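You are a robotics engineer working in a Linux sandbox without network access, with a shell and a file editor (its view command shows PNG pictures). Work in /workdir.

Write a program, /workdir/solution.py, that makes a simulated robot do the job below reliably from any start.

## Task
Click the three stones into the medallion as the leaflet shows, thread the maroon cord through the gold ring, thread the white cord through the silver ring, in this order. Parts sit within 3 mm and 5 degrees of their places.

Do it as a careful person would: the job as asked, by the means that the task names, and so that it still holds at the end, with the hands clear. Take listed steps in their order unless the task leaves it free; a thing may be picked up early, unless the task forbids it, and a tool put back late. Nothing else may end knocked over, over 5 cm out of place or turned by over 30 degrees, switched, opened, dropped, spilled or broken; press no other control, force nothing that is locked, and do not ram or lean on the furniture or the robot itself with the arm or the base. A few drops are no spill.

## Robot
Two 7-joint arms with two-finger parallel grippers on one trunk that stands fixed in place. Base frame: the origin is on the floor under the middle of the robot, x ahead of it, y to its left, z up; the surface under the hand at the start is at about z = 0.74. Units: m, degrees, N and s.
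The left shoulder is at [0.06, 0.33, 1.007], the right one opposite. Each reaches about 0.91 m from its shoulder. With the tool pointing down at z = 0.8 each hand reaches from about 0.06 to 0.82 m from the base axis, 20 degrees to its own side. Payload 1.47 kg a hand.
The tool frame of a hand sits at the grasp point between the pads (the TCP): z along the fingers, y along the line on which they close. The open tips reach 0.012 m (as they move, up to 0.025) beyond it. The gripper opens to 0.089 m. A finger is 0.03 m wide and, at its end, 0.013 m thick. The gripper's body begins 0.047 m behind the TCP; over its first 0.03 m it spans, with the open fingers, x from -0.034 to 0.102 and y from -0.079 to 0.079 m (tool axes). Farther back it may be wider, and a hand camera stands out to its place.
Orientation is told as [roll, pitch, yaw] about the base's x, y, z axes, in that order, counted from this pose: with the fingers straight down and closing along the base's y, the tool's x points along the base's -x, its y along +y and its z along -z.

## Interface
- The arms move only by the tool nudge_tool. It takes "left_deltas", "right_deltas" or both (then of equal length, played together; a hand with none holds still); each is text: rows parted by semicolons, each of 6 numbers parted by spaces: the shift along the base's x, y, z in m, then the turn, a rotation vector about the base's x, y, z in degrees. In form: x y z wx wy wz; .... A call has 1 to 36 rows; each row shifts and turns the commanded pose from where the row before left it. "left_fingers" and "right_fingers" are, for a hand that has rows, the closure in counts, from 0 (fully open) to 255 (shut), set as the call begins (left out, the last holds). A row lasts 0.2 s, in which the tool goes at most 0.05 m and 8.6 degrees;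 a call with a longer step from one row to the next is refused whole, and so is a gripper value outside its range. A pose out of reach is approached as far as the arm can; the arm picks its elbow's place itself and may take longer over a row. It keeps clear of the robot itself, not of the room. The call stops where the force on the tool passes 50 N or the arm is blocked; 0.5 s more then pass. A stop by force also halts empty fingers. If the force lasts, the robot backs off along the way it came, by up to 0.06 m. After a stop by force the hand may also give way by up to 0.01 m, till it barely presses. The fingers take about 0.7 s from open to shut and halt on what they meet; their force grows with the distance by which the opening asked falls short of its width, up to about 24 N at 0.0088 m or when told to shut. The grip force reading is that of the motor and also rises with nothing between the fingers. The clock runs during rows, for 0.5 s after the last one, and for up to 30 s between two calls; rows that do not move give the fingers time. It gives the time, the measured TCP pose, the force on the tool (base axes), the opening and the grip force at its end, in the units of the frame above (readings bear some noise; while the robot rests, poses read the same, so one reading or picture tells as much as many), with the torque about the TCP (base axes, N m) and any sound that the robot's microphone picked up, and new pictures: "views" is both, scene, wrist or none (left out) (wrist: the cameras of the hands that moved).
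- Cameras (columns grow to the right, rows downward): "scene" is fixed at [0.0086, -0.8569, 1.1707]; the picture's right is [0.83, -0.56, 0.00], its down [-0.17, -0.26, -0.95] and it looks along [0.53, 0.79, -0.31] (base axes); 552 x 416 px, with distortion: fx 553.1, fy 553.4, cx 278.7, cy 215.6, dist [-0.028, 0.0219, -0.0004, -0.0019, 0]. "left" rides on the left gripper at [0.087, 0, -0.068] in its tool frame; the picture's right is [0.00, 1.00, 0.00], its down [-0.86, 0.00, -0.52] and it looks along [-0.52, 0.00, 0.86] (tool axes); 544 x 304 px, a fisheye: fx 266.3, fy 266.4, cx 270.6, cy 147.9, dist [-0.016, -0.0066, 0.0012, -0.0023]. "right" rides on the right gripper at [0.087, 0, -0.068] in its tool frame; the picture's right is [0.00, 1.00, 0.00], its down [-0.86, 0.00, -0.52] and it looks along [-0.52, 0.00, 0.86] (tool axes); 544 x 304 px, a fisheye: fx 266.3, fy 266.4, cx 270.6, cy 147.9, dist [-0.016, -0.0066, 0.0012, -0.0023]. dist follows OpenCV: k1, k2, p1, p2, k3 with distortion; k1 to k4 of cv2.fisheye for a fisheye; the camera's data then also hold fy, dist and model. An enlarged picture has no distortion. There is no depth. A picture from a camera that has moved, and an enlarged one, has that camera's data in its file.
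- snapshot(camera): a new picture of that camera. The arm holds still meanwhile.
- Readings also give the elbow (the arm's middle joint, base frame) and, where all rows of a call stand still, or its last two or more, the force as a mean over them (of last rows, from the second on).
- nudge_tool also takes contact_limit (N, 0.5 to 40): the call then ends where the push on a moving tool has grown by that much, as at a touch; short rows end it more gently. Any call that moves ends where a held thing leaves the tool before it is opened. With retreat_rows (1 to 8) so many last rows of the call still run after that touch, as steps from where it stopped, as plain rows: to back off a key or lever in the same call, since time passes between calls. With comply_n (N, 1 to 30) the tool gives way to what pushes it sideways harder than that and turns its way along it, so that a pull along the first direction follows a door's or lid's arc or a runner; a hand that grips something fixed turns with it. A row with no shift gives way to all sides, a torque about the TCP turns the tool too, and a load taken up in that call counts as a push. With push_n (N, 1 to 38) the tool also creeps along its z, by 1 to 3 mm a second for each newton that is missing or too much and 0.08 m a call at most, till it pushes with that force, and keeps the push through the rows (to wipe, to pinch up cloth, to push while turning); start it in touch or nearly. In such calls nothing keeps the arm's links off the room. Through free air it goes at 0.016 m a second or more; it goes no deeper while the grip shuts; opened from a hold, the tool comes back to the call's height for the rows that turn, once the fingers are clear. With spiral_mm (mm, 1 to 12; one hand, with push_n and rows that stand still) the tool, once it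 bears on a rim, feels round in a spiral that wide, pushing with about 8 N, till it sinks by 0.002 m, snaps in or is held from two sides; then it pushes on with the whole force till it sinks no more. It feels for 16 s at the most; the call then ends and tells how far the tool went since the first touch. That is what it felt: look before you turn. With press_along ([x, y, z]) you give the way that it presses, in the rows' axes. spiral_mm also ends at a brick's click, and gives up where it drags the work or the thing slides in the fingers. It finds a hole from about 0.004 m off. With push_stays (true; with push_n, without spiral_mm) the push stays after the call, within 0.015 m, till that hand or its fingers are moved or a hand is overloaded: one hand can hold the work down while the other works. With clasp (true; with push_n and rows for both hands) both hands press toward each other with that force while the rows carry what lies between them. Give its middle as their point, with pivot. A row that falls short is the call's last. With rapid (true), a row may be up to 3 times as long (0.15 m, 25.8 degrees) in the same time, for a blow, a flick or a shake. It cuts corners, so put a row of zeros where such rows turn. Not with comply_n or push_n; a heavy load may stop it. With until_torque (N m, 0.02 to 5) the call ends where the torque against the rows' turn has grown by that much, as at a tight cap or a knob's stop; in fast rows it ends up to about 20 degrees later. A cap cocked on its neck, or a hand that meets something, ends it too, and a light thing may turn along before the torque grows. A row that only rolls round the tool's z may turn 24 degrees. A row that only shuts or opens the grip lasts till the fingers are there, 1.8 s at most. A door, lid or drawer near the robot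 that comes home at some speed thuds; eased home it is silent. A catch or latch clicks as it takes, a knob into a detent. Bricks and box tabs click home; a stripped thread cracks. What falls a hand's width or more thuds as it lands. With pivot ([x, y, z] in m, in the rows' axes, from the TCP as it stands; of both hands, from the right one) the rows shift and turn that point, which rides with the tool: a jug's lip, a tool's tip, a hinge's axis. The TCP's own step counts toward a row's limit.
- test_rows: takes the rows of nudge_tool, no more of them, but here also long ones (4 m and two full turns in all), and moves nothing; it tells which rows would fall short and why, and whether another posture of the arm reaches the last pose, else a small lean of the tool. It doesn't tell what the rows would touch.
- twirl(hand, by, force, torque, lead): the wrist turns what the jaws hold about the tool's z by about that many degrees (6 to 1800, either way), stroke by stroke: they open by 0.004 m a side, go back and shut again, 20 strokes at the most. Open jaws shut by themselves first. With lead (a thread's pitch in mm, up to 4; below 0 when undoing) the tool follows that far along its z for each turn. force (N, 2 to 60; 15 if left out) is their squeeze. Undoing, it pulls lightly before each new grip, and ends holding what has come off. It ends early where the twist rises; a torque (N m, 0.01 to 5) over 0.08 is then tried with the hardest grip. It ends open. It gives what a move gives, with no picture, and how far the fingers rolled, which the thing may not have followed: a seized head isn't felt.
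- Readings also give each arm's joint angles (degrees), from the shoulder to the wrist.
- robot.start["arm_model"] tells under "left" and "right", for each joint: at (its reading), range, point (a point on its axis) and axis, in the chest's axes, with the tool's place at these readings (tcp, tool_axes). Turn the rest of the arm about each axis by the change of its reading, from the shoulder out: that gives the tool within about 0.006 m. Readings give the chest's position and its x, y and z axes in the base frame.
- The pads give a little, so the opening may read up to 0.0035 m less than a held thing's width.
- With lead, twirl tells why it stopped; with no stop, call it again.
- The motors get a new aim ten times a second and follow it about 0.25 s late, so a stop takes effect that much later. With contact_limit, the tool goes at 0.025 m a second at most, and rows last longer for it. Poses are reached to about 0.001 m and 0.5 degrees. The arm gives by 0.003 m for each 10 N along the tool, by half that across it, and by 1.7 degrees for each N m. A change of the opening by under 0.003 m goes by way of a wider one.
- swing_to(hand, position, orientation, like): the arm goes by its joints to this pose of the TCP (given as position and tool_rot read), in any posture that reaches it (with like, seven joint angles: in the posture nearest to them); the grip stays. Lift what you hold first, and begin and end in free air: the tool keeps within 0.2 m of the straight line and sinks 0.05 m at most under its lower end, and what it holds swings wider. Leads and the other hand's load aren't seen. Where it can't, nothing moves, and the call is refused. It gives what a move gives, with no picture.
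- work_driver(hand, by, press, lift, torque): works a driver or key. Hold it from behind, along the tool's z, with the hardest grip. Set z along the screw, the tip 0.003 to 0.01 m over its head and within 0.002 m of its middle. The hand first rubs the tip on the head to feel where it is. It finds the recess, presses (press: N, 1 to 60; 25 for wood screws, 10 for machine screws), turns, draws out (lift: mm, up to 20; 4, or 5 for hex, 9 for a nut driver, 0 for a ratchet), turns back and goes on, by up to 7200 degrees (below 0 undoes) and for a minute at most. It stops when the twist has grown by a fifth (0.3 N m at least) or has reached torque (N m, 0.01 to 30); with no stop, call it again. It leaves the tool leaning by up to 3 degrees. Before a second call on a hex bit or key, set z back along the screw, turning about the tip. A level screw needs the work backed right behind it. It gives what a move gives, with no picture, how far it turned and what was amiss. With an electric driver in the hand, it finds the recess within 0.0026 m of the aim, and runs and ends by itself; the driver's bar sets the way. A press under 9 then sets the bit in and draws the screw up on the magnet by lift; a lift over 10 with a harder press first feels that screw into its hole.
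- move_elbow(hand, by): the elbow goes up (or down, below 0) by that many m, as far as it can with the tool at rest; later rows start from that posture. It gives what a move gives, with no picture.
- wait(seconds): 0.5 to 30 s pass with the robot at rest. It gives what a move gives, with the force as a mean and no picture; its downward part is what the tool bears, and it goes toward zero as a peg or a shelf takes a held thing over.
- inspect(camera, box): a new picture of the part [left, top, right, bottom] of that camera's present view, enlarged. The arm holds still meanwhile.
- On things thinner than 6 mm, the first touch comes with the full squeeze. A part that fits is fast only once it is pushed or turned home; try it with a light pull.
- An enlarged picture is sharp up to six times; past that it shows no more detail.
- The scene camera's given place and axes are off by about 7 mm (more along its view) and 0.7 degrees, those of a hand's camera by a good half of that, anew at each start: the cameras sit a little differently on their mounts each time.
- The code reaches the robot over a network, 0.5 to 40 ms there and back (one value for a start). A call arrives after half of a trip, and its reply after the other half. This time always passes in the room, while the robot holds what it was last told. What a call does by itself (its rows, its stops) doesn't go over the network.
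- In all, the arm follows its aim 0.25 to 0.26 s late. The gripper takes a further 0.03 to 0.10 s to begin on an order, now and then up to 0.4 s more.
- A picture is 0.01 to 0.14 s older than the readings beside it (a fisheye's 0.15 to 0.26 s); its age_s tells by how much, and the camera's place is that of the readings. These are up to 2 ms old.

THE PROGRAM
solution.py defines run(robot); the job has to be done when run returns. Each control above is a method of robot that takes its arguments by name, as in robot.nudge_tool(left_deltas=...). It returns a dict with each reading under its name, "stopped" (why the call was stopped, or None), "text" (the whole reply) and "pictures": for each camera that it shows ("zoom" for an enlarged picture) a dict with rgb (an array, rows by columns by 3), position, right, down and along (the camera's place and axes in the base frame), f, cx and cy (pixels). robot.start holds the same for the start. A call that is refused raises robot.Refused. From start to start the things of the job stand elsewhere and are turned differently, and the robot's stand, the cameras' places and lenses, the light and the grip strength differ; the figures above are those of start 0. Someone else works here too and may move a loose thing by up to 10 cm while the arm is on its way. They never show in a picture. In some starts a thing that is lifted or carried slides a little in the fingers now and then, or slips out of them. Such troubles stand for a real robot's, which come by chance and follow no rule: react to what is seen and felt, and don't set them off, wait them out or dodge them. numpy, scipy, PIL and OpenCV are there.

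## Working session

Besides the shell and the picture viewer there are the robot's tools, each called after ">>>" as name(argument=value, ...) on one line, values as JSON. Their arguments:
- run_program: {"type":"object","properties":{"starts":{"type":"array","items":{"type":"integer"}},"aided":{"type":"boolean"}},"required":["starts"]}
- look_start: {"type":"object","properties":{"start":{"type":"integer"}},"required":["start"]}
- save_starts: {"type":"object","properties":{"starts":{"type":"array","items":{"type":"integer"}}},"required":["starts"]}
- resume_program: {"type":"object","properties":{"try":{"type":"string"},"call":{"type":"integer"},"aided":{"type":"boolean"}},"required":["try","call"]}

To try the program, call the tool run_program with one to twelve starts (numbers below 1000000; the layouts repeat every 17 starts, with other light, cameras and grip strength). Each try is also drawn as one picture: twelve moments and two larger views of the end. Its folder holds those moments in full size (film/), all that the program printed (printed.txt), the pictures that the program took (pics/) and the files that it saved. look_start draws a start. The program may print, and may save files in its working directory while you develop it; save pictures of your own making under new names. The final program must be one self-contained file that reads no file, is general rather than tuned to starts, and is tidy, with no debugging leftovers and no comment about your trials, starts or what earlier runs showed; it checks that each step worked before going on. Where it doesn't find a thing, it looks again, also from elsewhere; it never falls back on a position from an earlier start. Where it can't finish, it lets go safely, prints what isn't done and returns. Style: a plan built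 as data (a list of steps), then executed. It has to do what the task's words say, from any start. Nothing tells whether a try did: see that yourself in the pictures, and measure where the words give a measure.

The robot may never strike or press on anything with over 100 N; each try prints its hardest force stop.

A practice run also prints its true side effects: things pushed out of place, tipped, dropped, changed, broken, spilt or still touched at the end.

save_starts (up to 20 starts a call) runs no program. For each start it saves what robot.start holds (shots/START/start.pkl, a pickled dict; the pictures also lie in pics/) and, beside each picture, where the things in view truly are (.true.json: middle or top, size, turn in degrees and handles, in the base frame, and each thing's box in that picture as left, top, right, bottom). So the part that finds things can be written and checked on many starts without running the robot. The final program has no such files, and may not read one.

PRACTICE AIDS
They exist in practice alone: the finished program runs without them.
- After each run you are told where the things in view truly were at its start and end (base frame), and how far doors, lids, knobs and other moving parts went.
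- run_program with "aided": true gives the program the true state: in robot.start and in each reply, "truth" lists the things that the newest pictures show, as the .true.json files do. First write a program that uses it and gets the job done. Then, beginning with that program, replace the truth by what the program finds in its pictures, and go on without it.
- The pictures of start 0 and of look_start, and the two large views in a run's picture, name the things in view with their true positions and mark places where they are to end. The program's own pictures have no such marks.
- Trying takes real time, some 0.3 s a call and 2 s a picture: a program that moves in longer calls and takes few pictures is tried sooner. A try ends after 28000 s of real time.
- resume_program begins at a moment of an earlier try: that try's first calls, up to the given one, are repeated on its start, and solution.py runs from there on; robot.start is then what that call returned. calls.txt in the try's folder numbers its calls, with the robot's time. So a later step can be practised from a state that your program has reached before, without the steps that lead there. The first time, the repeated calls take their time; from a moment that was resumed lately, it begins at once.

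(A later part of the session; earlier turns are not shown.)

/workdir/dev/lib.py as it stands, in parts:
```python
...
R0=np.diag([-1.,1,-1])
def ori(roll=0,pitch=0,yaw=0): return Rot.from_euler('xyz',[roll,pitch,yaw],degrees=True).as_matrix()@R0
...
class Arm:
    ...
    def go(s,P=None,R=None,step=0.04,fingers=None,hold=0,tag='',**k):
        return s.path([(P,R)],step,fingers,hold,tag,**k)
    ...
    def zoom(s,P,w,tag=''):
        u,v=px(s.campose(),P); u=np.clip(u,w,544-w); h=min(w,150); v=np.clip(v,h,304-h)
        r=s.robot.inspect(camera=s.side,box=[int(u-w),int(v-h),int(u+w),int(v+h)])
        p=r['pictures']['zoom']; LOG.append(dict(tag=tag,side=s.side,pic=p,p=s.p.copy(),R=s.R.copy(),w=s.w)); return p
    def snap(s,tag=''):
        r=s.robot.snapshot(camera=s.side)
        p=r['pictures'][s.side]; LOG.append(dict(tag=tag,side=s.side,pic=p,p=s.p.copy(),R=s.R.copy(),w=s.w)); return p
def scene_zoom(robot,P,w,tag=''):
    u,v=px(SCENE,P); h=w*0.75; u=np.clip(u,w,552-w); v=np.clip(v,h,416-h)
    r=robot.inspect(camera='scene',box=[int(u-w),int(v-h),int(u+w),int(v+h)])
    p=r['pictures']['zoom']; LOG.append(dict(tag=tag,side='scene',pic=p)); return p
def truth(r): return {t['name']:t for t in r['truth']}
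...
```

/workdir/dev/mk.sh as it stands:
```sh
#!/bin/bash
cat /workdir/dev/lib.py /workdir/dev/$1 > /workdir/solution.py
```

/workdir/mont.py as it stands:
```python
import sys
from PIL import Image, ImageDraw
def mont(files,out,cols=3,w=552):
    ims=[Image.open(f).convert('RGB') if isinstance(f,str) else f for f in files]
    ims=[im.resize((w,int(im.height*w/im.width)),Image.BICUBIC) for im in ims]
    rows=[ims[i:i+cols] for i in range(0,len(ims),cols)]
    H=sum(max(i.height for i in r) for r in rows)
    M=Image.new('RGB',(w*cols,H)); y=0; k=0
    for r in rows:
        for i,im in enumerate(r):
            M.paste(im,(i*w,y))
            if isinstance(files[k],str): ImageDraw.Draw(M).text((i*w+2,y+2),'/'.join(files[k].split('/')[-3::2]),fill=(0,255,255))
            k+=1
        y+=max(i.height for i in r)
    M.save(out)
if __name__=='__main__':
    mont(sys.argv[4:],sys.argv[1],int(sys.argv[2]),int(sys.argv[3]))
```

```bash
cd /workdir/runs/003_start1; ls . ; grep -E " (left|right) t " printed.txt | cut -c1-330; python3 ../../mont.py /tmp/m.png 5 330 pics/*zoom.png
```

```text
calls.txt
film
film.png
log.pkl
pics
printed.txt
solution.py
 left t 2.9 p [0.2493 0.4215 0.9995] err [-0.7  1.5 -0.5] rot [-0.1, 0.0, 0.0] w 0.0891 g 0.0 F [-0.7 -0.4  0.8] J [35.3, -75.4, -34.4, 150.5, -33.6, 99.9, -161.0] None []
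 right t 5.7 p [ 0.4556 -0.0952  0.8815] err [ 0.6 -0.2  0.5] rot [0.2, 0.0, 0.0] w 0.0886 g 0.0 F [-0.7  0.1  0.1] J [139.9, -14.4, -106.9, 126.2, -17.7, 50.8, -136.2] None []
 right t 7.1 p [ 0.3948 -0.0954  0.864 ] err [-0.2 -0.4 -2. ] rot [0.2, 0.0, 0.0] w 0.0886 g 0.1 F [0.7 0.3 0.5] J [110.0, -10.3, -74.5, 138.2, -13.8, 45.3, -134.5] None []
 right t 8.4 p [ 0.4254 -0.0454  0.881 ] err [ 0.4 -0.4  0. ] rot [0.2, 0.0, 0.0] w 0.0886 g 0.1 F [-0.4  0.1  0. ] J [105.2, 13.7, -69.6, 125.7, 16.9, 50.6, -154.7] None []
 right t 10.0 p [ 0.4255 -0.1452  0.881 ] err [ 0.5 -0.2  0. ] rot [0.2, 0.0, 0.0] w 0.0886 g 0.0 F [-0.1 -0.2 -0.4] J [100.5, -15.1, -72.3, 136.7, -18.8, 49.5, -138.8] None []
 right t 12.6 p [ 0.3945 -0.0951  0.8656] err [-0.5 -0.1 -0.4] rot [-0.2, -0.3, -60.0] w 0.0886 g 0.1 F [ 0.6 -0.2  0.1] J [94.0, -5.4, -58.6, 138.2, -6.8, 45.0, -79.7] None []
 right t 14.4 p [ 0.3944 -0.0952  0.8657] err [-0.6 -0.2 -0.3] rot [0.2, -0.1, -89.9] w 0.0886 g 0.0 F [ 0.   0.1 -0.8] J [89.7, -5.2, -54.4, 138.5, -6.3, 44.6, -50.1] None []
 right t 15.8 p [ 0.3935 -0.1549  0.8815] err [-1.5  0.1  0.5] rot [0.2, -0.1, -89.9] w 0.0886 g 0.1 F [ 0.  -0.5 -0.2] J [83.2, -18.5, -54.5, 143.1, -20.1, 49.5, -46.7] None []
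 right t 19.0 p [ 0.3954 -0.0942  0.8642] err [ 0.4  0.8 -1.8] rot [0.2, -0.1, -169.9] w 0.0886 g 0.0 F [-0.7 -0.1 -0.2] J [77.1, -3.3, -41.8, 138.1, -3.2, 44.6, 27.6] None []
 right t 22.4 p [ 0.3948 -0.0943  0.9007] err [-0.2  0.7 -0.3] rot [0.1, 0.0, -59.7] w 0.0886 g 0.0 F [0.  0.4 0.9] J [90.3, -11.2, -53.9, 135.6, -11.6, 51.6, -76.1] None []
 right t 25.9 p [ 0.3941 -0.0938  0.8644] err [-0.9  1.2 -1.6] rot [-0.1, 0.2, 40.1] w 0.0886 g 0.0 F [-0.4 -0.3  0. ] J [114.1, -12.6, -78.1, 137.8, -17.2, 46.4, -171.7] None []
 right t 28.3 p [ 0.3946 -0.0945  0.8656] err [-0.4  0.5 -0.4] rot [0.2, -30.3, 0.2] w 0.0886 g 0.0 F [ 0.3 -0.9  0.1] J [76.6, -13.9, -38.7, 152.9, -67.2, 28.4, -85.0] None []
 right t 29.7 p [ 0.3948 -0.1935  0.9186] err [-0.2  1.5 -2.4] rot [0.3, -0.2, 0.3] w 0.0886 g 0.0 F [ 0.6 -0.8  0.4] J [82.2, -32.2, -55.7, 141.9, -30.1, 60.8, -133.6] None []
f255 right t 31.8 p [ 0.4846 -0.2443  0.7845] err [-0.4  0.7 -0.5] rot [-0.1, -0.1, -0.1] w 0.0 g 22.9 F [-0.5 -0.1 -0.1] J [128.9, -25.9, -118.7, 134.4, -38.0, 38.7, -141.0] None []
touch right t 33.7 p [ 0.4847 -0.2445  0.7764] err [-0.3  0.5 21.4] rot [-0.1, -0.1, -0.2] w 0.0 g 22.5 F [ 0.3 -0.2  0.7] J [130.1, -27.2, -120.3, 134.3, -39.9, 38.1, -139.8] stopped in row 7 (right hand): the force on the tool changed by as much as was asked; the commanded pose now lies on the row's line, as far along as the t
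wait right t 34.8 p [ 0.4847 -0.2445  0.7764] err [0. 0. 0.] rot [-0.1, -0.1, -0.1] w 0.0 g 22.9 F [ 0.  -0.5  1.4] J [130.1, -27.1, -120.3, 134.4, -39.9, 38.1, -139.7] None []
up right t 35.9 p [ 0.4853 -0.2441  0.786 ] err [ 0.6  0.4 -0.4] rot [-0.1, -0.1, -0.1] w 0.0 g 22.9 F [-0.4 -0.7  0.6] J [128.2, -26.1, -117.9, 134.3, -38.1, 39.2, -140.9] None []
f230 right t 37.2 p [ 0.4856 -0.2443  0.7843] err [ 0.6  0.7 -0.7] rot [0.2, 0.0, 0.3] w 0.0082 g 0.1 F [-0.3  0.5 -0.7] J [128.2, -26.6, -118.1, 134.1, -38.3, 39.2, -141.4] None []
touch right t 39.0 p [ 0.4853 -0.245   0.777 ] err [ 0.3  0.  22. ] rot [0.2, 0.0, 0.2] w 0.0082 g 0.1 F [-0.2  0.5  0.5] J [129.4, -27.7, -119.6, 134.1, -40.0, 38.5, -140.3] stopped in row 6 (right hand): the force on the tool changed by as much as was asked; the commanded pose now lies on the row's line, as far along as the to
wait right t 40.0 p [ 0.4853 -0.245   0.777 ] err [0. 0. 0.] rot [0.2, 0.0, 0.3] w 0.0082 g 0.0 F [-0.5  0.4 -0.3] J [129.4, -27.7, -119.6, 134.1, -40.0, 38.5, -140.3] None []
up right t 41.2 p [ 0.4851 -0.2451  0.7861] err [-0.2 -0.1 -0.9] rot [0.2, 0.0, 0.3] w 0.0082 g 0.0 F [0.4 0.2 0.4] J [127.5, -26.6, -117.3, 134.2, -38.4, 39.5, -141.4] None []
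f200 right t 42.5 p [ 0.4852 -0.2448  0.785 ] err [0.2 0.2 0. ] rot [0.2, 0.0, 0.3] w 0.0191 g 0.1 F [-1.2  0.8 -0.5] J [127.6, -26.8, -117.6, 134.2, -38.6, 39.4, -141.2] None []
touch right t 44.3 p [ 0.4849 -0.2449  0.7773] err [-0.1  0.1 22.3] rot [0.2, 0.0, 0.2] w 0.0191 g 0.0 F [-0.2 -0.7  0.8] J [129.0, -27.9, -119.2, 134.1, -40.4, 38.7, -140.0] stopped in row 6 (right hand): the force on the tool changed by as much as was asked; the commanded pose now lies on the row's line, as far along as the to
wait right t 45.4 p [ 0.485  -0.2449  0.7773] err [0.1 0.  0. ] rot [0.2, 0.0, 0.3] w 0.0191 g 0.0 F [-0.3  0.2  0.2] J [129.0, -27.9, -119.2, 134.1, -40.4, 38.7, -140.0] None []
up right t 46.5 p [ 0.4848 -0.2451  0.7872] err [-0.1 -0.2 -0.1] rot [0.2, 0.0, 0.3] w 0.0191 g 0.0 F [0.6 0.3 0.3] J [126.9, -26.8, -116.7, 134.2, -38.6, 39.8, -141.2] None []
f150 right t 47.8 p [ 0.485  -0.2448  0.7843] err [ 0.   0.2 -0.7] rot [-0.2, -0.2, -0.2] w 0.0368 g 0.0 F [-1.4 -0.2 -0.7] J [127.8, -26.8, -117.6, 134.3, -39.5, 39.4, -139.8] None []
touch right t 49.5 p [ 0.4848 -0.2446  0.7766] err [-0.2  0.4 21.6] rot [-0.2, -0.2, -0.2] w 0.0368 g 0.2 F [ 0.8 -0.4  0.2] J [129.1, -28.0, -119.2, 134.2, -41.3, 38.7, -138.6] stopped in row 6 (right hand): the force on the tool changed by as much as was asked; the commanded pose now lies on the row's line, as far along as the
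wait right t 50.6 p [ 0.4847 -0.2447  0.7766] err [-0.1 -0.1  0. ] rot [-0.2, -0.2, -0.2] w 0.0368 g 0.1 F [-0.1  0.8 -0.2] J [129.1, -27.9, -119.2, 134.2, -41.3, 38.7, -138.6] None []
up right t 51.7 p [ 0.4839 -0.2457  0.7857] err [-0.9 -1.1 -0.9] rot [-0.2, -0.2, -0.2] w 0.0368 g 0.0 F [ 0.9 -0.1  0.2] J [127.0, -26.7, -116.8, 134.5, -39.6, 39.6, -139.8] None []
f0 right t 53.1 p [ 0.4846 -0.2456  0.7841] err [-0.4 -0.6 -0.9] rot [-0.2, 0.4, -0.2] w 0.0885 g 0.0 F [-0.1 -0.4 -0.2] J [127.5, -27.5, -117.2, 133.9, -39.6, 40.3, -140.0] None []
touch right t 56.2 p [ 0.4843 -0.2452  0.7646] err [-0.7 -0.2  9.6] rot [-0.1, 0.4, -0.2] w 0.0888 g 0.1 F [-0.1 -0.2 -0.3] J [130.7, -30.3, -121.3, 133.6, -43.9, 38.6, -137.2] stopped in row 13 (right hand): the force on the tool changed by as much as was asked; the commanded pose now lies on the row's line, as far along as the
wait right t 57.2 p [ 0.4844 -0.2451  0.7646] err [0.1 0.1 0. ] rot [-0.2, 0.4, -0.2] w 0.0888 g 0.3 F [-0.2  0.3  0.1] J [130.7, -30.3, -121.3, 133.6, -43.9, 38.7, -137.2] None []
up right t 58.3 p [ 0.4841 -0.2455  0.7752] err [-0.2 -0.3  0.6] rot [-0.2, 0.4, -0.2] w 0.0886 g 0.0 F [ 0.4 -0.1  0. ] J [128.6, -29.0, -118.7, 133.8, -42.0, 39.8, -138.4] None []
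 right t 59.5 p [ 0.4847 -0.2445  0.8752] err [0.4 0.7 0.6] rot [-0.2, 0.2, -0.1] w 0.0886 g 0.1 F [0.4 0.6 0.5] J [104.9, -19.2, -90.9, 131.5, -25.1, 51.2, -149.5] None []
 right t 61.2 p [ 0.2638 -0.2232  0.8605] err [-0.2 -0.2  3.5] rot [-0.2, 0.0, -0.2] w 0.0886 g 0.1 F [0.5 0.4 0.1] J [63.5, -53.0, -40.0, 169.2, -35.9, 61.7, -124.1] None []
 right t 62.5 p [ 0.2631 -0.2228  0.7892] err [-0.9  0.2  2.2] rot [-0.2, 0.4, -0.2] w 0.0886 g 0.2 F [0.4 0.1 0.1] J [65.0, -35.2, -50.6, 173.6, -44.1, 39.9, -122.8] None []
 right t 63.5 p [ 0.2623 -0.2226  0.8587] err [-1.7  0.4  1.7] rot [-0.1, 0.1, -0.2] w 0.0886 g 0.0 F [-0.4 -0.2  0.9] J [63.9, -53.1, -40.5, 169.4, -36.2, 61.5, -123.8] None []
 right t 64.7 p [ 0.2632 -0.1148  0.8591] err [2.2 0.2 2.1] rot [-0.4, 0.3, -0.2] w 0.0886 g 0.0 F [ 0.2 -0.1  0.1] J [83.3, -30.3, -38.5, 158.8, -24.6, 49.0, -114.1] None []
 right t 66.0 p [ 0.2622 -0.115   0.7889] err [1.2 0.  1.9] rot [-0.1, 0.2, -0.1] w 0.0886 g 0.0 F [ 0.  -0.7  0.1] J [87.3, -15.1, -45.5, 163.3, -22.1, 29.4, -117.6] None []
 right t 67.0 p [ 0.2622 -0.1148  0.8571] err [1.2 0.2 0.1] rot [0.1, 0.0, -0.1] w 0.0886 g 0.0 F [0.  0.2 0.5] J [83.7, -31.0, -39.3, 159.6, -25.8, 48.3, -113.4] None []
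```

View /tmp/m.png

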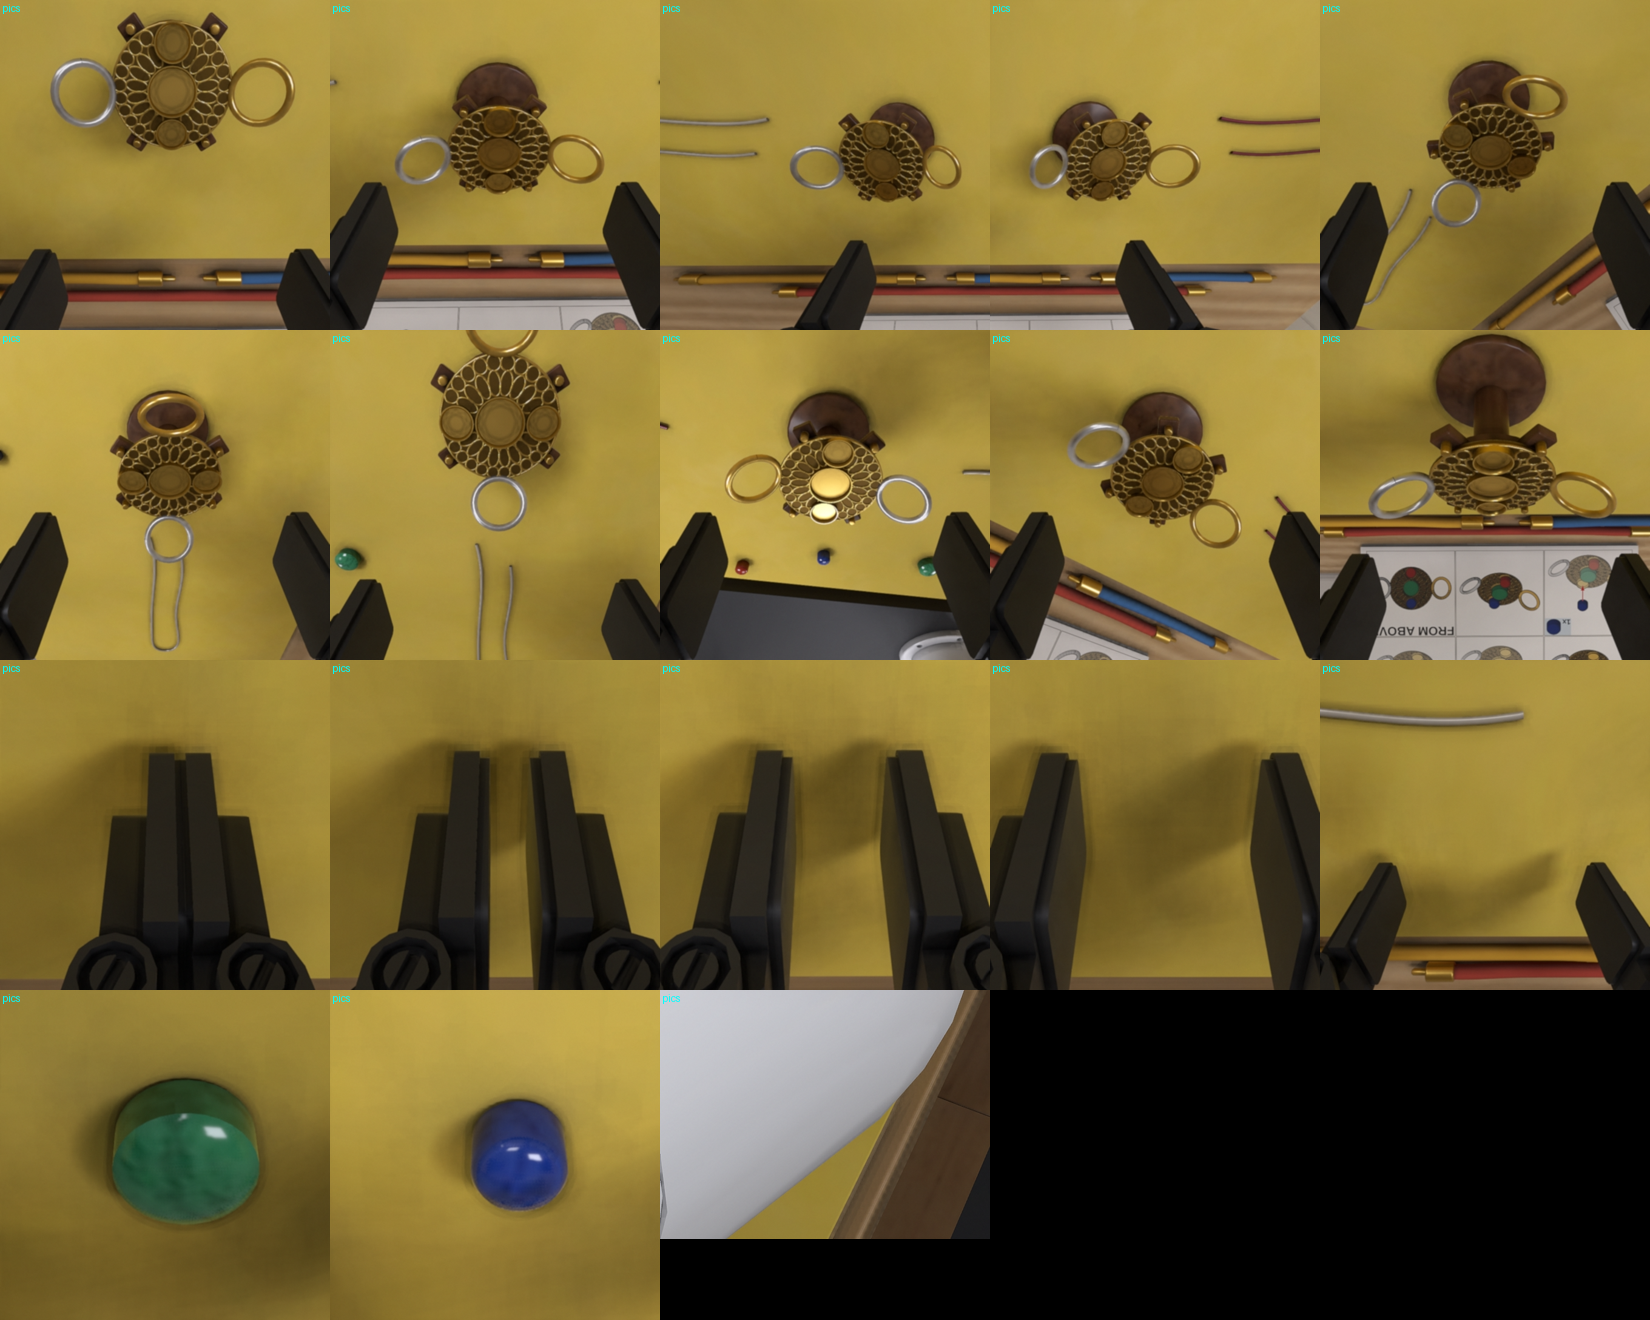

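```bash
cd /workdir/dev; cat > e2.py <<'E'
def main(robot):
    T=truth(robot.start); M=np.array(T['gold medallion']['centre'])
    L,R=Arm(robot,'left'),Arm(robot,'right')
    R.go([0.40,-0.3,1.0])
    L.go([0.38,0.15,0.95],ori(0,0,90),fingers=205)
    for d in (0.05,):
        G=np.array([0.382,0.02+d,0.785])
        L.go(G+[0,0.05,0.06],hold=2); L.zoom(G-[0,0,0.032],140,'cord')
        L.go(G,hold=2); L.zoom(G-[0,0,0.032],70,'pre')
        L.go(G-[0,0,0.02],step=0.002,contact_limit=2,tag='touch')
        L.go(L.cp+[0,0,0.0003],fingers=255,hold=4,tag='close')
        L.zoom(G-[0,0,0.032],70,'closed')
        for z in (0.82,0.88):
            L.go([G[0],G[1],z],step=0.015,hold=4); L.snap('lift'); scene_zoom(robot,L.p-[0,0,0.05],90)
        L.go([G[0],G[1]+0.03,0.95],step=0.015,hold=4)
        # other hand looks from the robot's side
        R.go([0.33,-0.05,0.93],ori(60,0,0)@R0.T@ori(0,0,-90),hold=2)
        R.snap('other')
        L.snap('lift'); scene_zoom(robot,L.p-[0,0,0.08],130)
        L.go(None,ori(-45,0,0)@R0.T@ori(0,0,90),hold=4)
        L.snap('lift'); scene_zoom(robot,L.p-[0,0,0.08],130); R.snap('other')
E
./mk.sh e2.py
```

```text
(no output)
```

>>> run_program(starts=[1], aided=true)

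```text
start 1: the program ran to its end; ended at 24 s after 24 calls; force stops 0; side effects: nk maroon cord is still touched; picture: runs/004_start1/film.png
truly, at the start (base frame, m): green stone middle [0.264, -0.223, 0.757], turned 143.0 degrees; red stone middle [0.232, -0.036, 0.757], turned 54.0 degrees; blue stone middle [0.261, -0.115, 0.757], turned -101.0 degrees; maroon cord middle [0.394, 0.144, 0.753]; gold ring top [0.395, -0.056, 0.821], turned 0.0 degrees; white cord middle [0.394, -0.332, 0.753]; silver ring top [0.395, -0.134, 0.821], turned -180.0 degrees; gold medallion middle [0.395, -0.095, 0.821], turned -90.0 degrees; yellow work board middle [0.385, -0.095, 0.778], turned -90.0 degrees; blue rope middle [0.598, 0.075, 0.747]; blue rope brass end middle [0.598, -0.038, 0.748], turned 178.0 degrees; red rope brass end middle [0.628, 0.108, 0.748], turned -1.0 degrees; yellow rope middle [0.598, -0.265, 0.747]; blue rope brass end middle [0.598, 0.188, 0.748], turned -1.0 degrees; yellow rope brass end middle [0.598, -0.107, 0.748], turned -1.0 degrees; red rope brass end middle [0.628, -0.298, 0.748], turned 178.0 degrees
truly, at the end (base frame, m): green stone middle [0.264, -0.223, 0.757], turned 143.0 degrees; red stone middle [0.232, -0.036, 0.757], turned 54.0 degrees; blue stone middle [0.261, -0.115, 0.757], turned -101.0 degrees; maroon cord middle [0.382, 0.117, 0.816]; gold ring top [0.395, -0.056, 0.821], turned 0.0 degrees; white cord middle [0.394, -0.332, 0.753]; silver ring top [0.395, -0.134, 0.821], turned -180.0 degrees; gold medallion middle [0.395, -0.095, 0.821], turned -90.0 degrees; yellow work board middle [0.385, -0.095, 0.778], turned -90.0 degrees; blue rope middle [0.598, 0.075, 0.747]; blue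 rope brass end middle [0.598, 0.188, 0.748], turned -1.0 degrees; red rope brass end middle [0.628, 0.108, 0.748], turned -1.0 degrees; blue rope brass end middle [0.598, -0.038, 0.748], turned 178.0 degrees; yellow rope brass end middle [0.598, -0.107, 0.748], turned -1.0 degrees; red rope middle [0.628, -0.095, 0.746]; yellow rope middle [0.598, -0.265, 0.747]
 right t 1.1 p [ 0.4008 -0.2986  0.9992] err [ 0.8  1.4 -0.8] rot [0.0, 0.2, 0.1] w 0.0886 g 0.0 F [-0.5  0.2 -0.3] J [74.2, -48.7, -51.5, 133.8, -36.2, 83.3, -140.7] None []
 left t 4.1 p [0.38   0.1483 0.9505] err [ 0.  -1.7  0.5] rot [0.0, -0.2, 90.3] w 0.0175 g 0.1 F [-0.4  0.1  0.2] J [28.6, -18.5, 1.0, 138.5, 0.1, 60.1, -60.2] None []
 left t 5.6 p [0.3818 0.1191 0.845 ] err [-0.2 -0.9  0. ] rot [-0.1, 0.1, 90.1] w 0.0175 g 0.1 F [0.1 0.4 0. ] J [29.8, -4.8, 3.4, 144.6, 0.4, 40.0, -57.0] None []
 left t 7.0 p [0.3823 0.0684 0.7852] err [ 0.3 -1.6  0.2] rot [-0.1, 0.1, 90.1] w 0.0175 g 0.0 F [-0.2  0.3  0.2] J [32.7, 9.2, 6.2, 140.4, -2.0, 30.3, -49.4] None []
touch left t 8.9 p [0.3817 0.07   0.7772] err [-0.3  0.  12.2] rot [-0.1, 0.1, 90.1] w 0.0175 g 0.1 F [-0.5  0.3  0. ] J [32.6, 10.2, 6.2, 140.9, -2.3, 28.9, -49.3] stopped in row 7 (left hand): the force on the tool changed by as much as was asked; the commanded pose now lies on the row's line, as far along as the tool got ["stopped in row 7 (left hand): the force on the tool changed by as much as was asked; the commanded pose now lies on the row's line, as far along as the tool got"]
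close left t 10.6 p [0.3818 0.0692 0.7779] err [ 0.1 -0.8  0.4] rot [-0.1, 0.0, 90.1] w 0.0007 g 28.1 F [-0.4  0.6  0.3] J [32.6, 10.3, 6.2, 140.7, -2.3, 29.0, -49.2] None []
 left t 12.6 p [0.382  0.0686 0.8198] err [ 0.  -1.4 -0.2] rot [-0.1, 0.1, 90.1] w 0.0003 g 27.7 F [ 0.6 -0.2  0.1] J [32.2, 3.9, 6.8, 139.6, -0.8, 36.4, -50.3] None []
 left t 15.0 p [0.3816 0.069  0.8801] err [-0.4 -1.   0.1] rot [-0.1, 0.1, 90.1] w 0.0003 g 27.7 F [ 0.1 -0.8 -0.1] J [31.9, -3.6, 7.1, 136.4, 0.6, 47.1, -51.3] None []
 left t 17.6 p [0.3813 0.1009 0.9505] err [-0.7  0.9  0.5] rot [-0.1, 0.1, 90.1] w 0.0003 g 27.8 F [-0.5 -0.2 -0.7] J [30.3, -13.3, 4.9, 133.8, 1.3, 59.4, -55.5] None []
 right t 21.4 p [ 0.3315 -0.0489  0.9292] err [ 1.5  1.1 -0.8] rot [0.2, 59.7, -89.9] w 0.0886 g 0.2 F [-0.2 -0.7 -0.6] J [92.8, -54.4, -69.9, 165.9, 22.6, 10.8, -90.5] None []
 left t 24.0 p [0.3819 0.0999 0.9501] err [-0.1 -0.1  0.1] rot [0.1, 44.6, 89.7] w 0.0003 g 28.0 F [ 0.3  0.9 -0.2] J [39.1, -22.0, -20.7, 150.1, 50.5, 46.8, -106.1] None []
```

```bash
cd /workdir/runs/004_start1; python3 ../../mont.py /tmp/m.png 4 414 $(ls pics/*.png | grep -v 000_)
```

```text
(no output)
```

View /tmp/m.png

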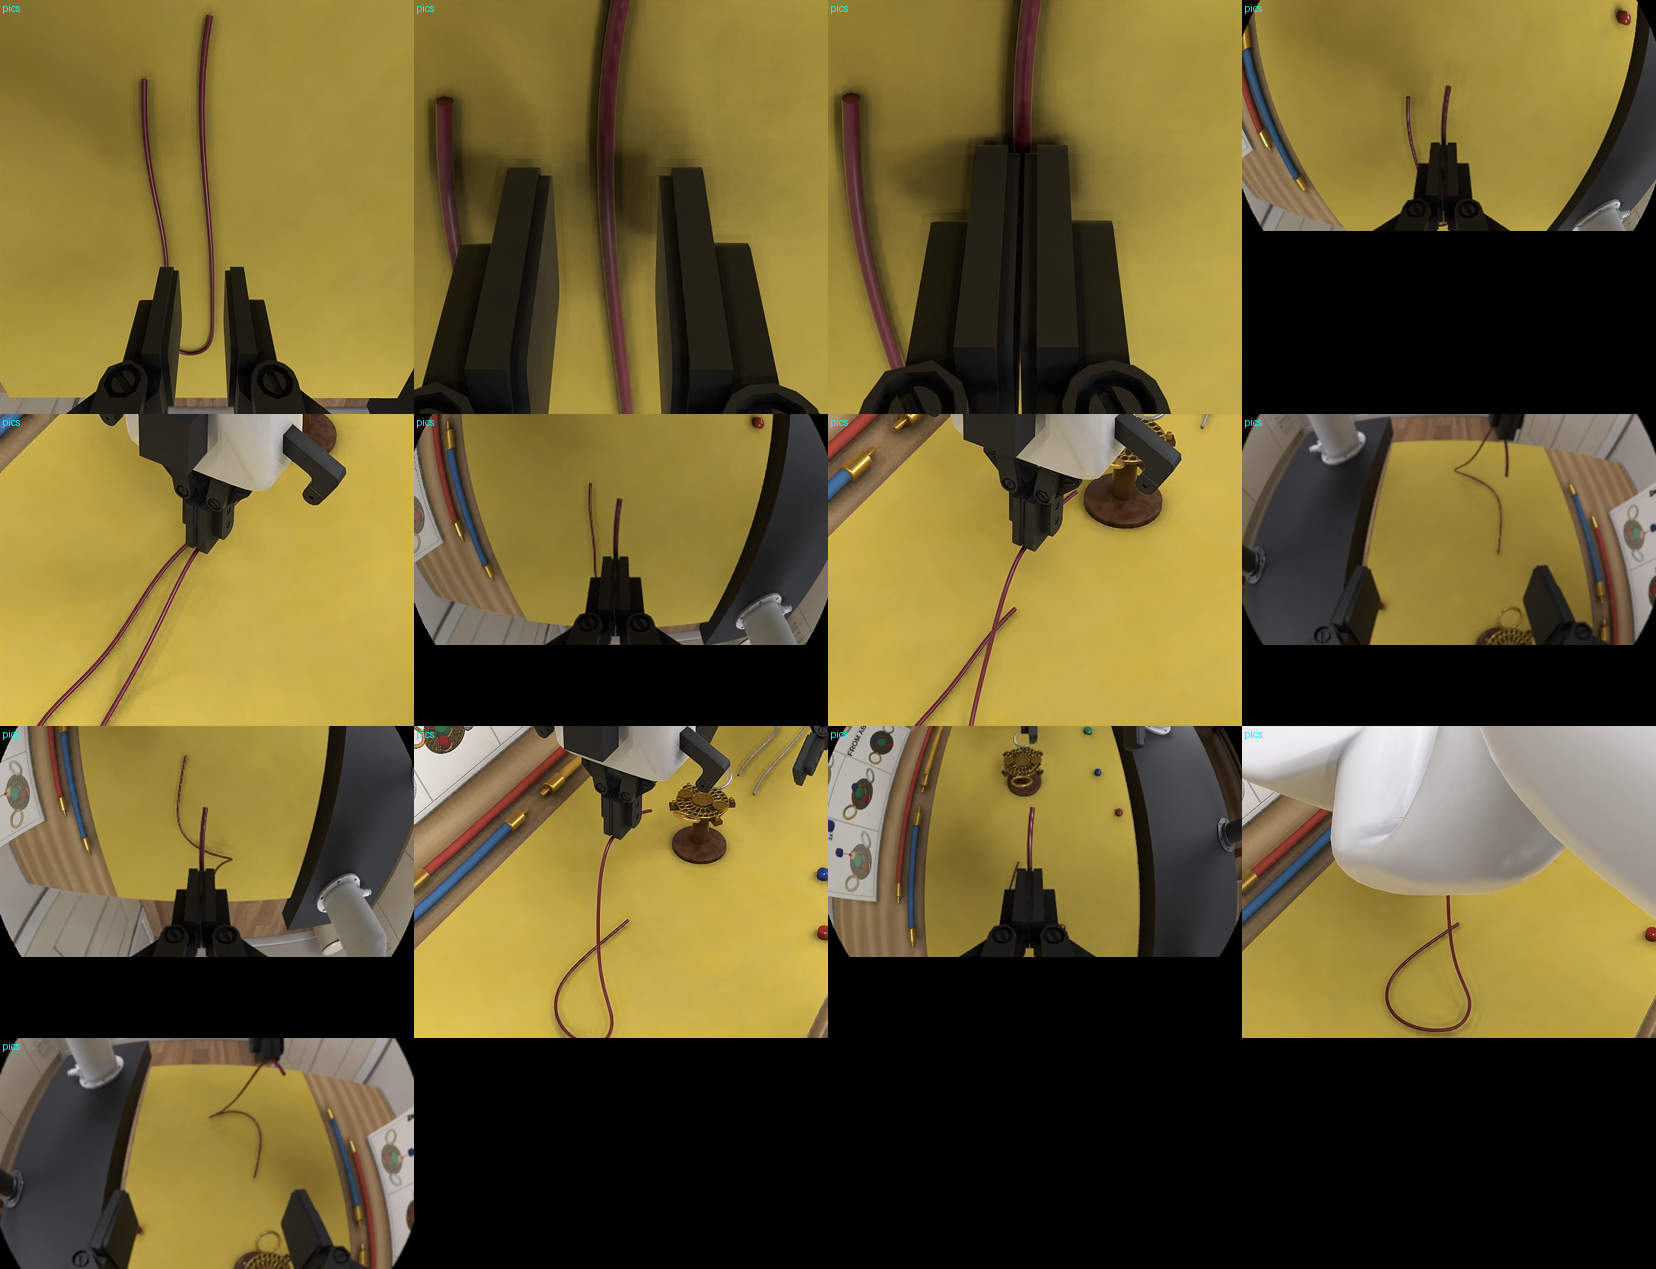

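```bash
cd /workdir/dev; cat > e3.py <<'E'
def rx(a): return Rot.from_euler('x',a,degrees=True).as_matrix()
def main(robot):
    T=truth(robot.start); M=np.array(T['gold medallion']['centre'])
    L,R=Arm(robot,'left'),Arm(robot,'right')
    R.go([0.40,-0.3,1.0])
    L.go([0.38,0.15,0.95],ori(0,0,90),fingers=205)
    d=0.12
    G=np.array([0.382,0.02+d,0.785])
    L.go(G,hold=2)
    L.go(G-[0,0,0.02],step=0.002,contact_limit=2,tag='touch')
    L.go(L.cp+[0,0,0.0003],fingers=255,hold=4,tag='close')
    L.go([0.45,0.1,0.95],step=0.015,hold=4); L.snap()
    R.go([0.38,-0.15,0.93],ori(0,-45,45),hold=2)
    R.snap(); scene_zoom(robot,L.p-[0,0,0.08],150)
    L.go([0.52,0.05,1.12],step=0.015,hold=4)
    R.go([0.36,-0.05,0.95],ori(0,-55,20),hold=2)
    R.snap(); scene_zoom(robot,L.p-[0,0,0.15],200); L.snap()
    L.go(None,rx(30)@ori(0,0,90),hold=6)
    R.snap(); scene_zoom(robot,L.p-[0,0,0.15],200); L.snap()
    L.go(None,rx(-30)@ori(0,0,90),hold=0)
    R.snap(); R.snap(); robot.wait(seconds=0.5); R.snap(); robot.wait(seconds=2); R.snap()
E
./mk.sh e3.py
```

```text
(no output)
```

>>> run_program(starts=[1], aided=true)

```text
start 1: the program ran to its end; ended at 31 s after 26 calls; force stops 0; side effects: nk maroon cord is still touched; picture: runs/005_start1/film.png
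truly, at the start (base frame, m): green stone middle [0.264, -0.223, 0.757], turned 143.0 degrees; red stone middle [0.232, -0.036, 0.757], turned 54.0 degrees; blue stone middle [0.261, -0.115, 0.757], turned -101.0 degrees; maroon cord middle [0.394, 0.144, 0.753]; gold ring top [0.395, -0.056, 0.821], turned 0.0 degrees; white cord middle [0.394, -0.332, 0.753]; silver ring top [0.395, -0.134, 0.821], turned -180.0 degrees; gold medallion middle [0.395, -0.095, 0.821], turned -90.0 degrees; yellow work board middle [0.385, -0.095, 0.778], turned -90.0 degrees; blue rope middle [0.598, 0.075, 0.747]; blue rope brass end middle [0.598, -0.038, 0.748], turned 178.0 degrees; red rope brass end middle [0.628, 0.108, 0.748], turned -1.0 degrees; yellow rope middle [0.598, -0.265, 0.747]; blue rope brass end middle [0.598, 0.188, 0.748], turned -1.0 degrees; yellow rope brass end middle [0.598, -0.107, 0.748], turned -1.0 degrees; red rope brass end middle [0.628, -0.298, 0.748], turned 178.0 degrees
truly, at the end (base frame, m): green stone middle [0.264, -0.223, 0.757], turned 143.0 degrees; red stone middle [0.232, -0.036, 0.757], turned 54.0 degrees; blue stone middle [0.261, -0.115, 0.757], turned -101.0 degrees; maroon cord middle [0.521, 0.046, 0.985]; gold ring top [0.395, -0.056, 0.821], turned 0.0 degrees; white cord middle [0.394, -0.332, 0.753]; silver ring top [0.395, -0.134, 0.821], turned -180.0 degrees; gold medallion middle [0.395, -0.095, 0.821], turned -90.0 degrees; yellow work board middle [0.385, -0.095, 0.778], turned -90.0 degrees; blue rope brass end middle [0.598, -0.038, 0.748], turned 178.0 degrees; yellow rope brass end middle [0.598, -0.107, 0.748], turned -1.0 degrees; blue rope middle [0.598, 0.075, 0.747]; red rope middle [0.628, -0.095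, 0.746]; red rope brass end middle [0.628, 0.108, 0.748], turned -1.0 degrees; yellow rope middle [0.598, -0.265, 0.747]; blue rope brass end middle [0.598, 0.188, 0.748], turned -1.0 degrees
 right t 1.2 p [ 0.4004 -0.2982  0.9992] err [ 0.4  1.8 -0.8] rot [0.0, 0.2, 0.1] w 0.0886 g 0.0 F [-0.4  0.1 -0.3] J [74.2, -48.8, -51.5, 133.8, -36.3, 83.4, -140.5] None []
 left t 4.1 p [0.3808 0.1481 0.9506] err [ 0.8 -1.9  0.6] rot [-0.3, 0.0, 90.2] w 0.0175 g 0.1 F [-0.2  0.1  0.2] J [28.6, -18.6, 0.9, 138.6, 0.2, 59.7, -60.5] None []
 left t 6.0 p [0.382  0.1402 0.7859] err [0.  0.2 0.9] rot [-0.2, 0.0, 90.0] w 0.0175 g 0.1 F [0.1 0.4 0. ] J [28.5, 2.7, 2.0, 149.0, -0.5, 28.1, -59.1] None []
touch left t 7.9 p [0.3814 0.1389 0.7772] err [-0.6 -1.1 12.2] rot [-0.2, 0.0, 90.0] w 0.0175 g 0.0 F [0.  0.1 0.5] J [28.6, 4.3, 2.1, 149.1, -0.6, 26.4, -58.7] stopped in row 7 (left hand): the force on the tool changed by as much as was asked; the commanded pose now lies on the row's line, as far along as the tool got ["stopped in row 7 (left hand): the force on the tool changed by as much as was asked; the commanded pose now lies on the row's line, as far along as the tool got"]
close left t 9.6 p [0.3813 0.139  0.7776] err [-0.1  0.1  0.1] rot [-0.2, 0.0, 90.0] w 0.0012 g 28.0 F [-1.  -0.5  1.1] J [28.6, 4.2, 2.1, 149.1, -0.6, 26.5, -58.8] None []
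 left t 13.6 p [0.4495 0.1004 0.9507] err [-0.5  0.4  0.7] rot [-0.2, 0.0, 90.0] w 0.0012 g 28.0 F [ 0.4 -0.7 -0.1] J [27.8, -2.4, 2.7, 122.5, 0.0, 59.7, -59.5] None []
 right t 16.1 p [ 0.3798 -0.1473  0.9275] err [-0.2  2.7 -2.5] rot [0.3, -44.9, 44.9] w 0.0886 g 0.1 F [0.3 0.4 0.1] J [73.3, -63.3, -69.7, 167.7, -89.7, 26.5, -145.8] None []
 left t 20.1 p [0.5209 0.0506 1.1219] err [0.9 0.6 1.9] rot [-0.2, 0.0, 90.0] w 0.0009 g 28.5 F [-0.3  0.6  0.7] J [28.1, 14.2, 4.0, 73.7, -1.1, 92.0, -58.1] None []
 right t 21.9 p [ 0.3606 -0.0471  0.9484] err [ 0.6  2.9 -1.6] rot [0.2, -54.7, 19.9] w 0.0886 g 0.1 F [ 0.9  0.  -0.5] J [103.1, -45.2, -49.8, 161.7, -106.3, 54.6, -73.2] None []
 left t 24.5 p [0.5215 0.0508 1.1217] err [1.5 0.8 1.7] rot [0.1, -30.0, 90.1] w 0.0009 g 27.9 F [ 0.3 -0.7  0.3] J [42.4, 39.4, 0.8, 37.0, -26.1, 122.4, -57.3] None []
 left t 26.8 p [0.5203 0.05   1.1202] err [0.3 0.  0.2] rot [0.3, 29.8, 89.9] w 0.0009 g 28.1 F [ 0.4 -0.1  0.1] J [16.3, 2.0, 3.8, 96.2, 29.2, 73.2, -76.5] None []
```

```bash
cd /workdir/runs/005_start1; python3 ../../mont.py /tmp/m.png 3 544 $(ls pics/*.png | grep -v 000_)
```

```text
(no output)
```

View /tmp/m.png

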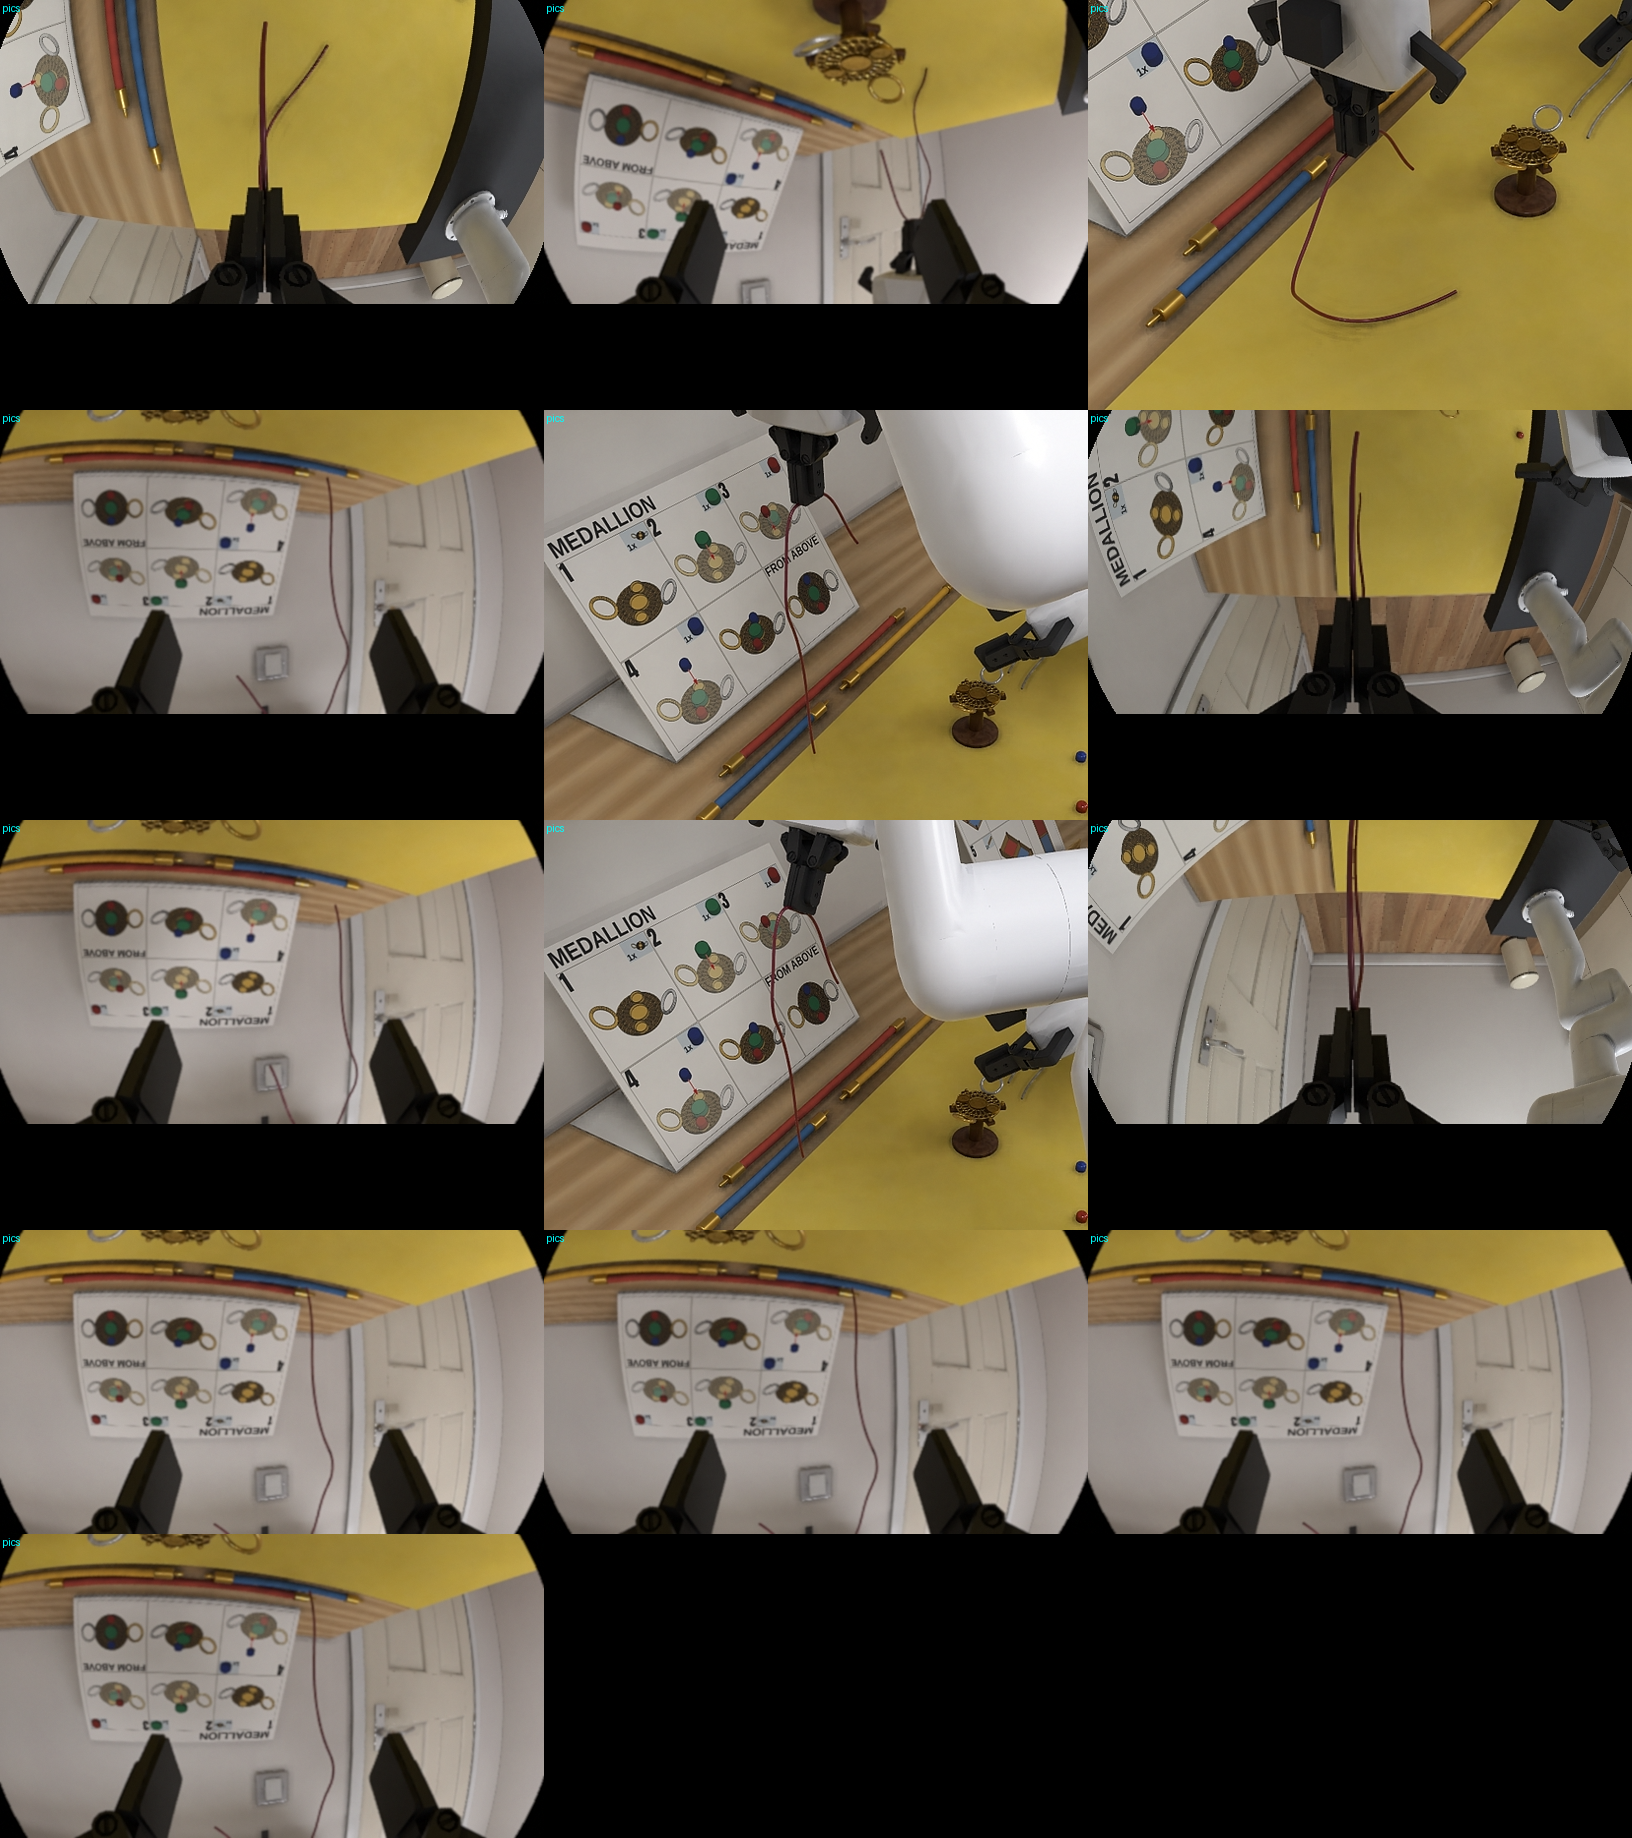

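```bash
cd /workdir/dev; cat > v1.py <<'E'
import pickle,numpy as np,cv2
L=pickle.load(open('../runs/003_start1/log.pkl','rb'))
ims=[]
for i in (0,1,7):
    im=L[i]['pic']['rgb'].astype(np.float32)+4
    l=np.log(cv2.GaussianBlur(im,(0,0),0.8))
    a=l[...,1]-l[...,0]; b=l[...,2]-(l[...,0]+l[...,1])/2
    a-=np.median(a); b-=np.median(b)
    g=lambda x:np.repeat(np.clip(x,0,255).astype(np.uint8)[...,None],3,2)
    ims.append(np.hstack([im.clip(0,255).astype(np.uint8),g(128+a*400),g(128+b*150)]))
cv2.imwrite('/tmp/m.png',np.vstack(ims[::2])[...,::-1])
E
python3 v1.py
```

```text
(no output)
```

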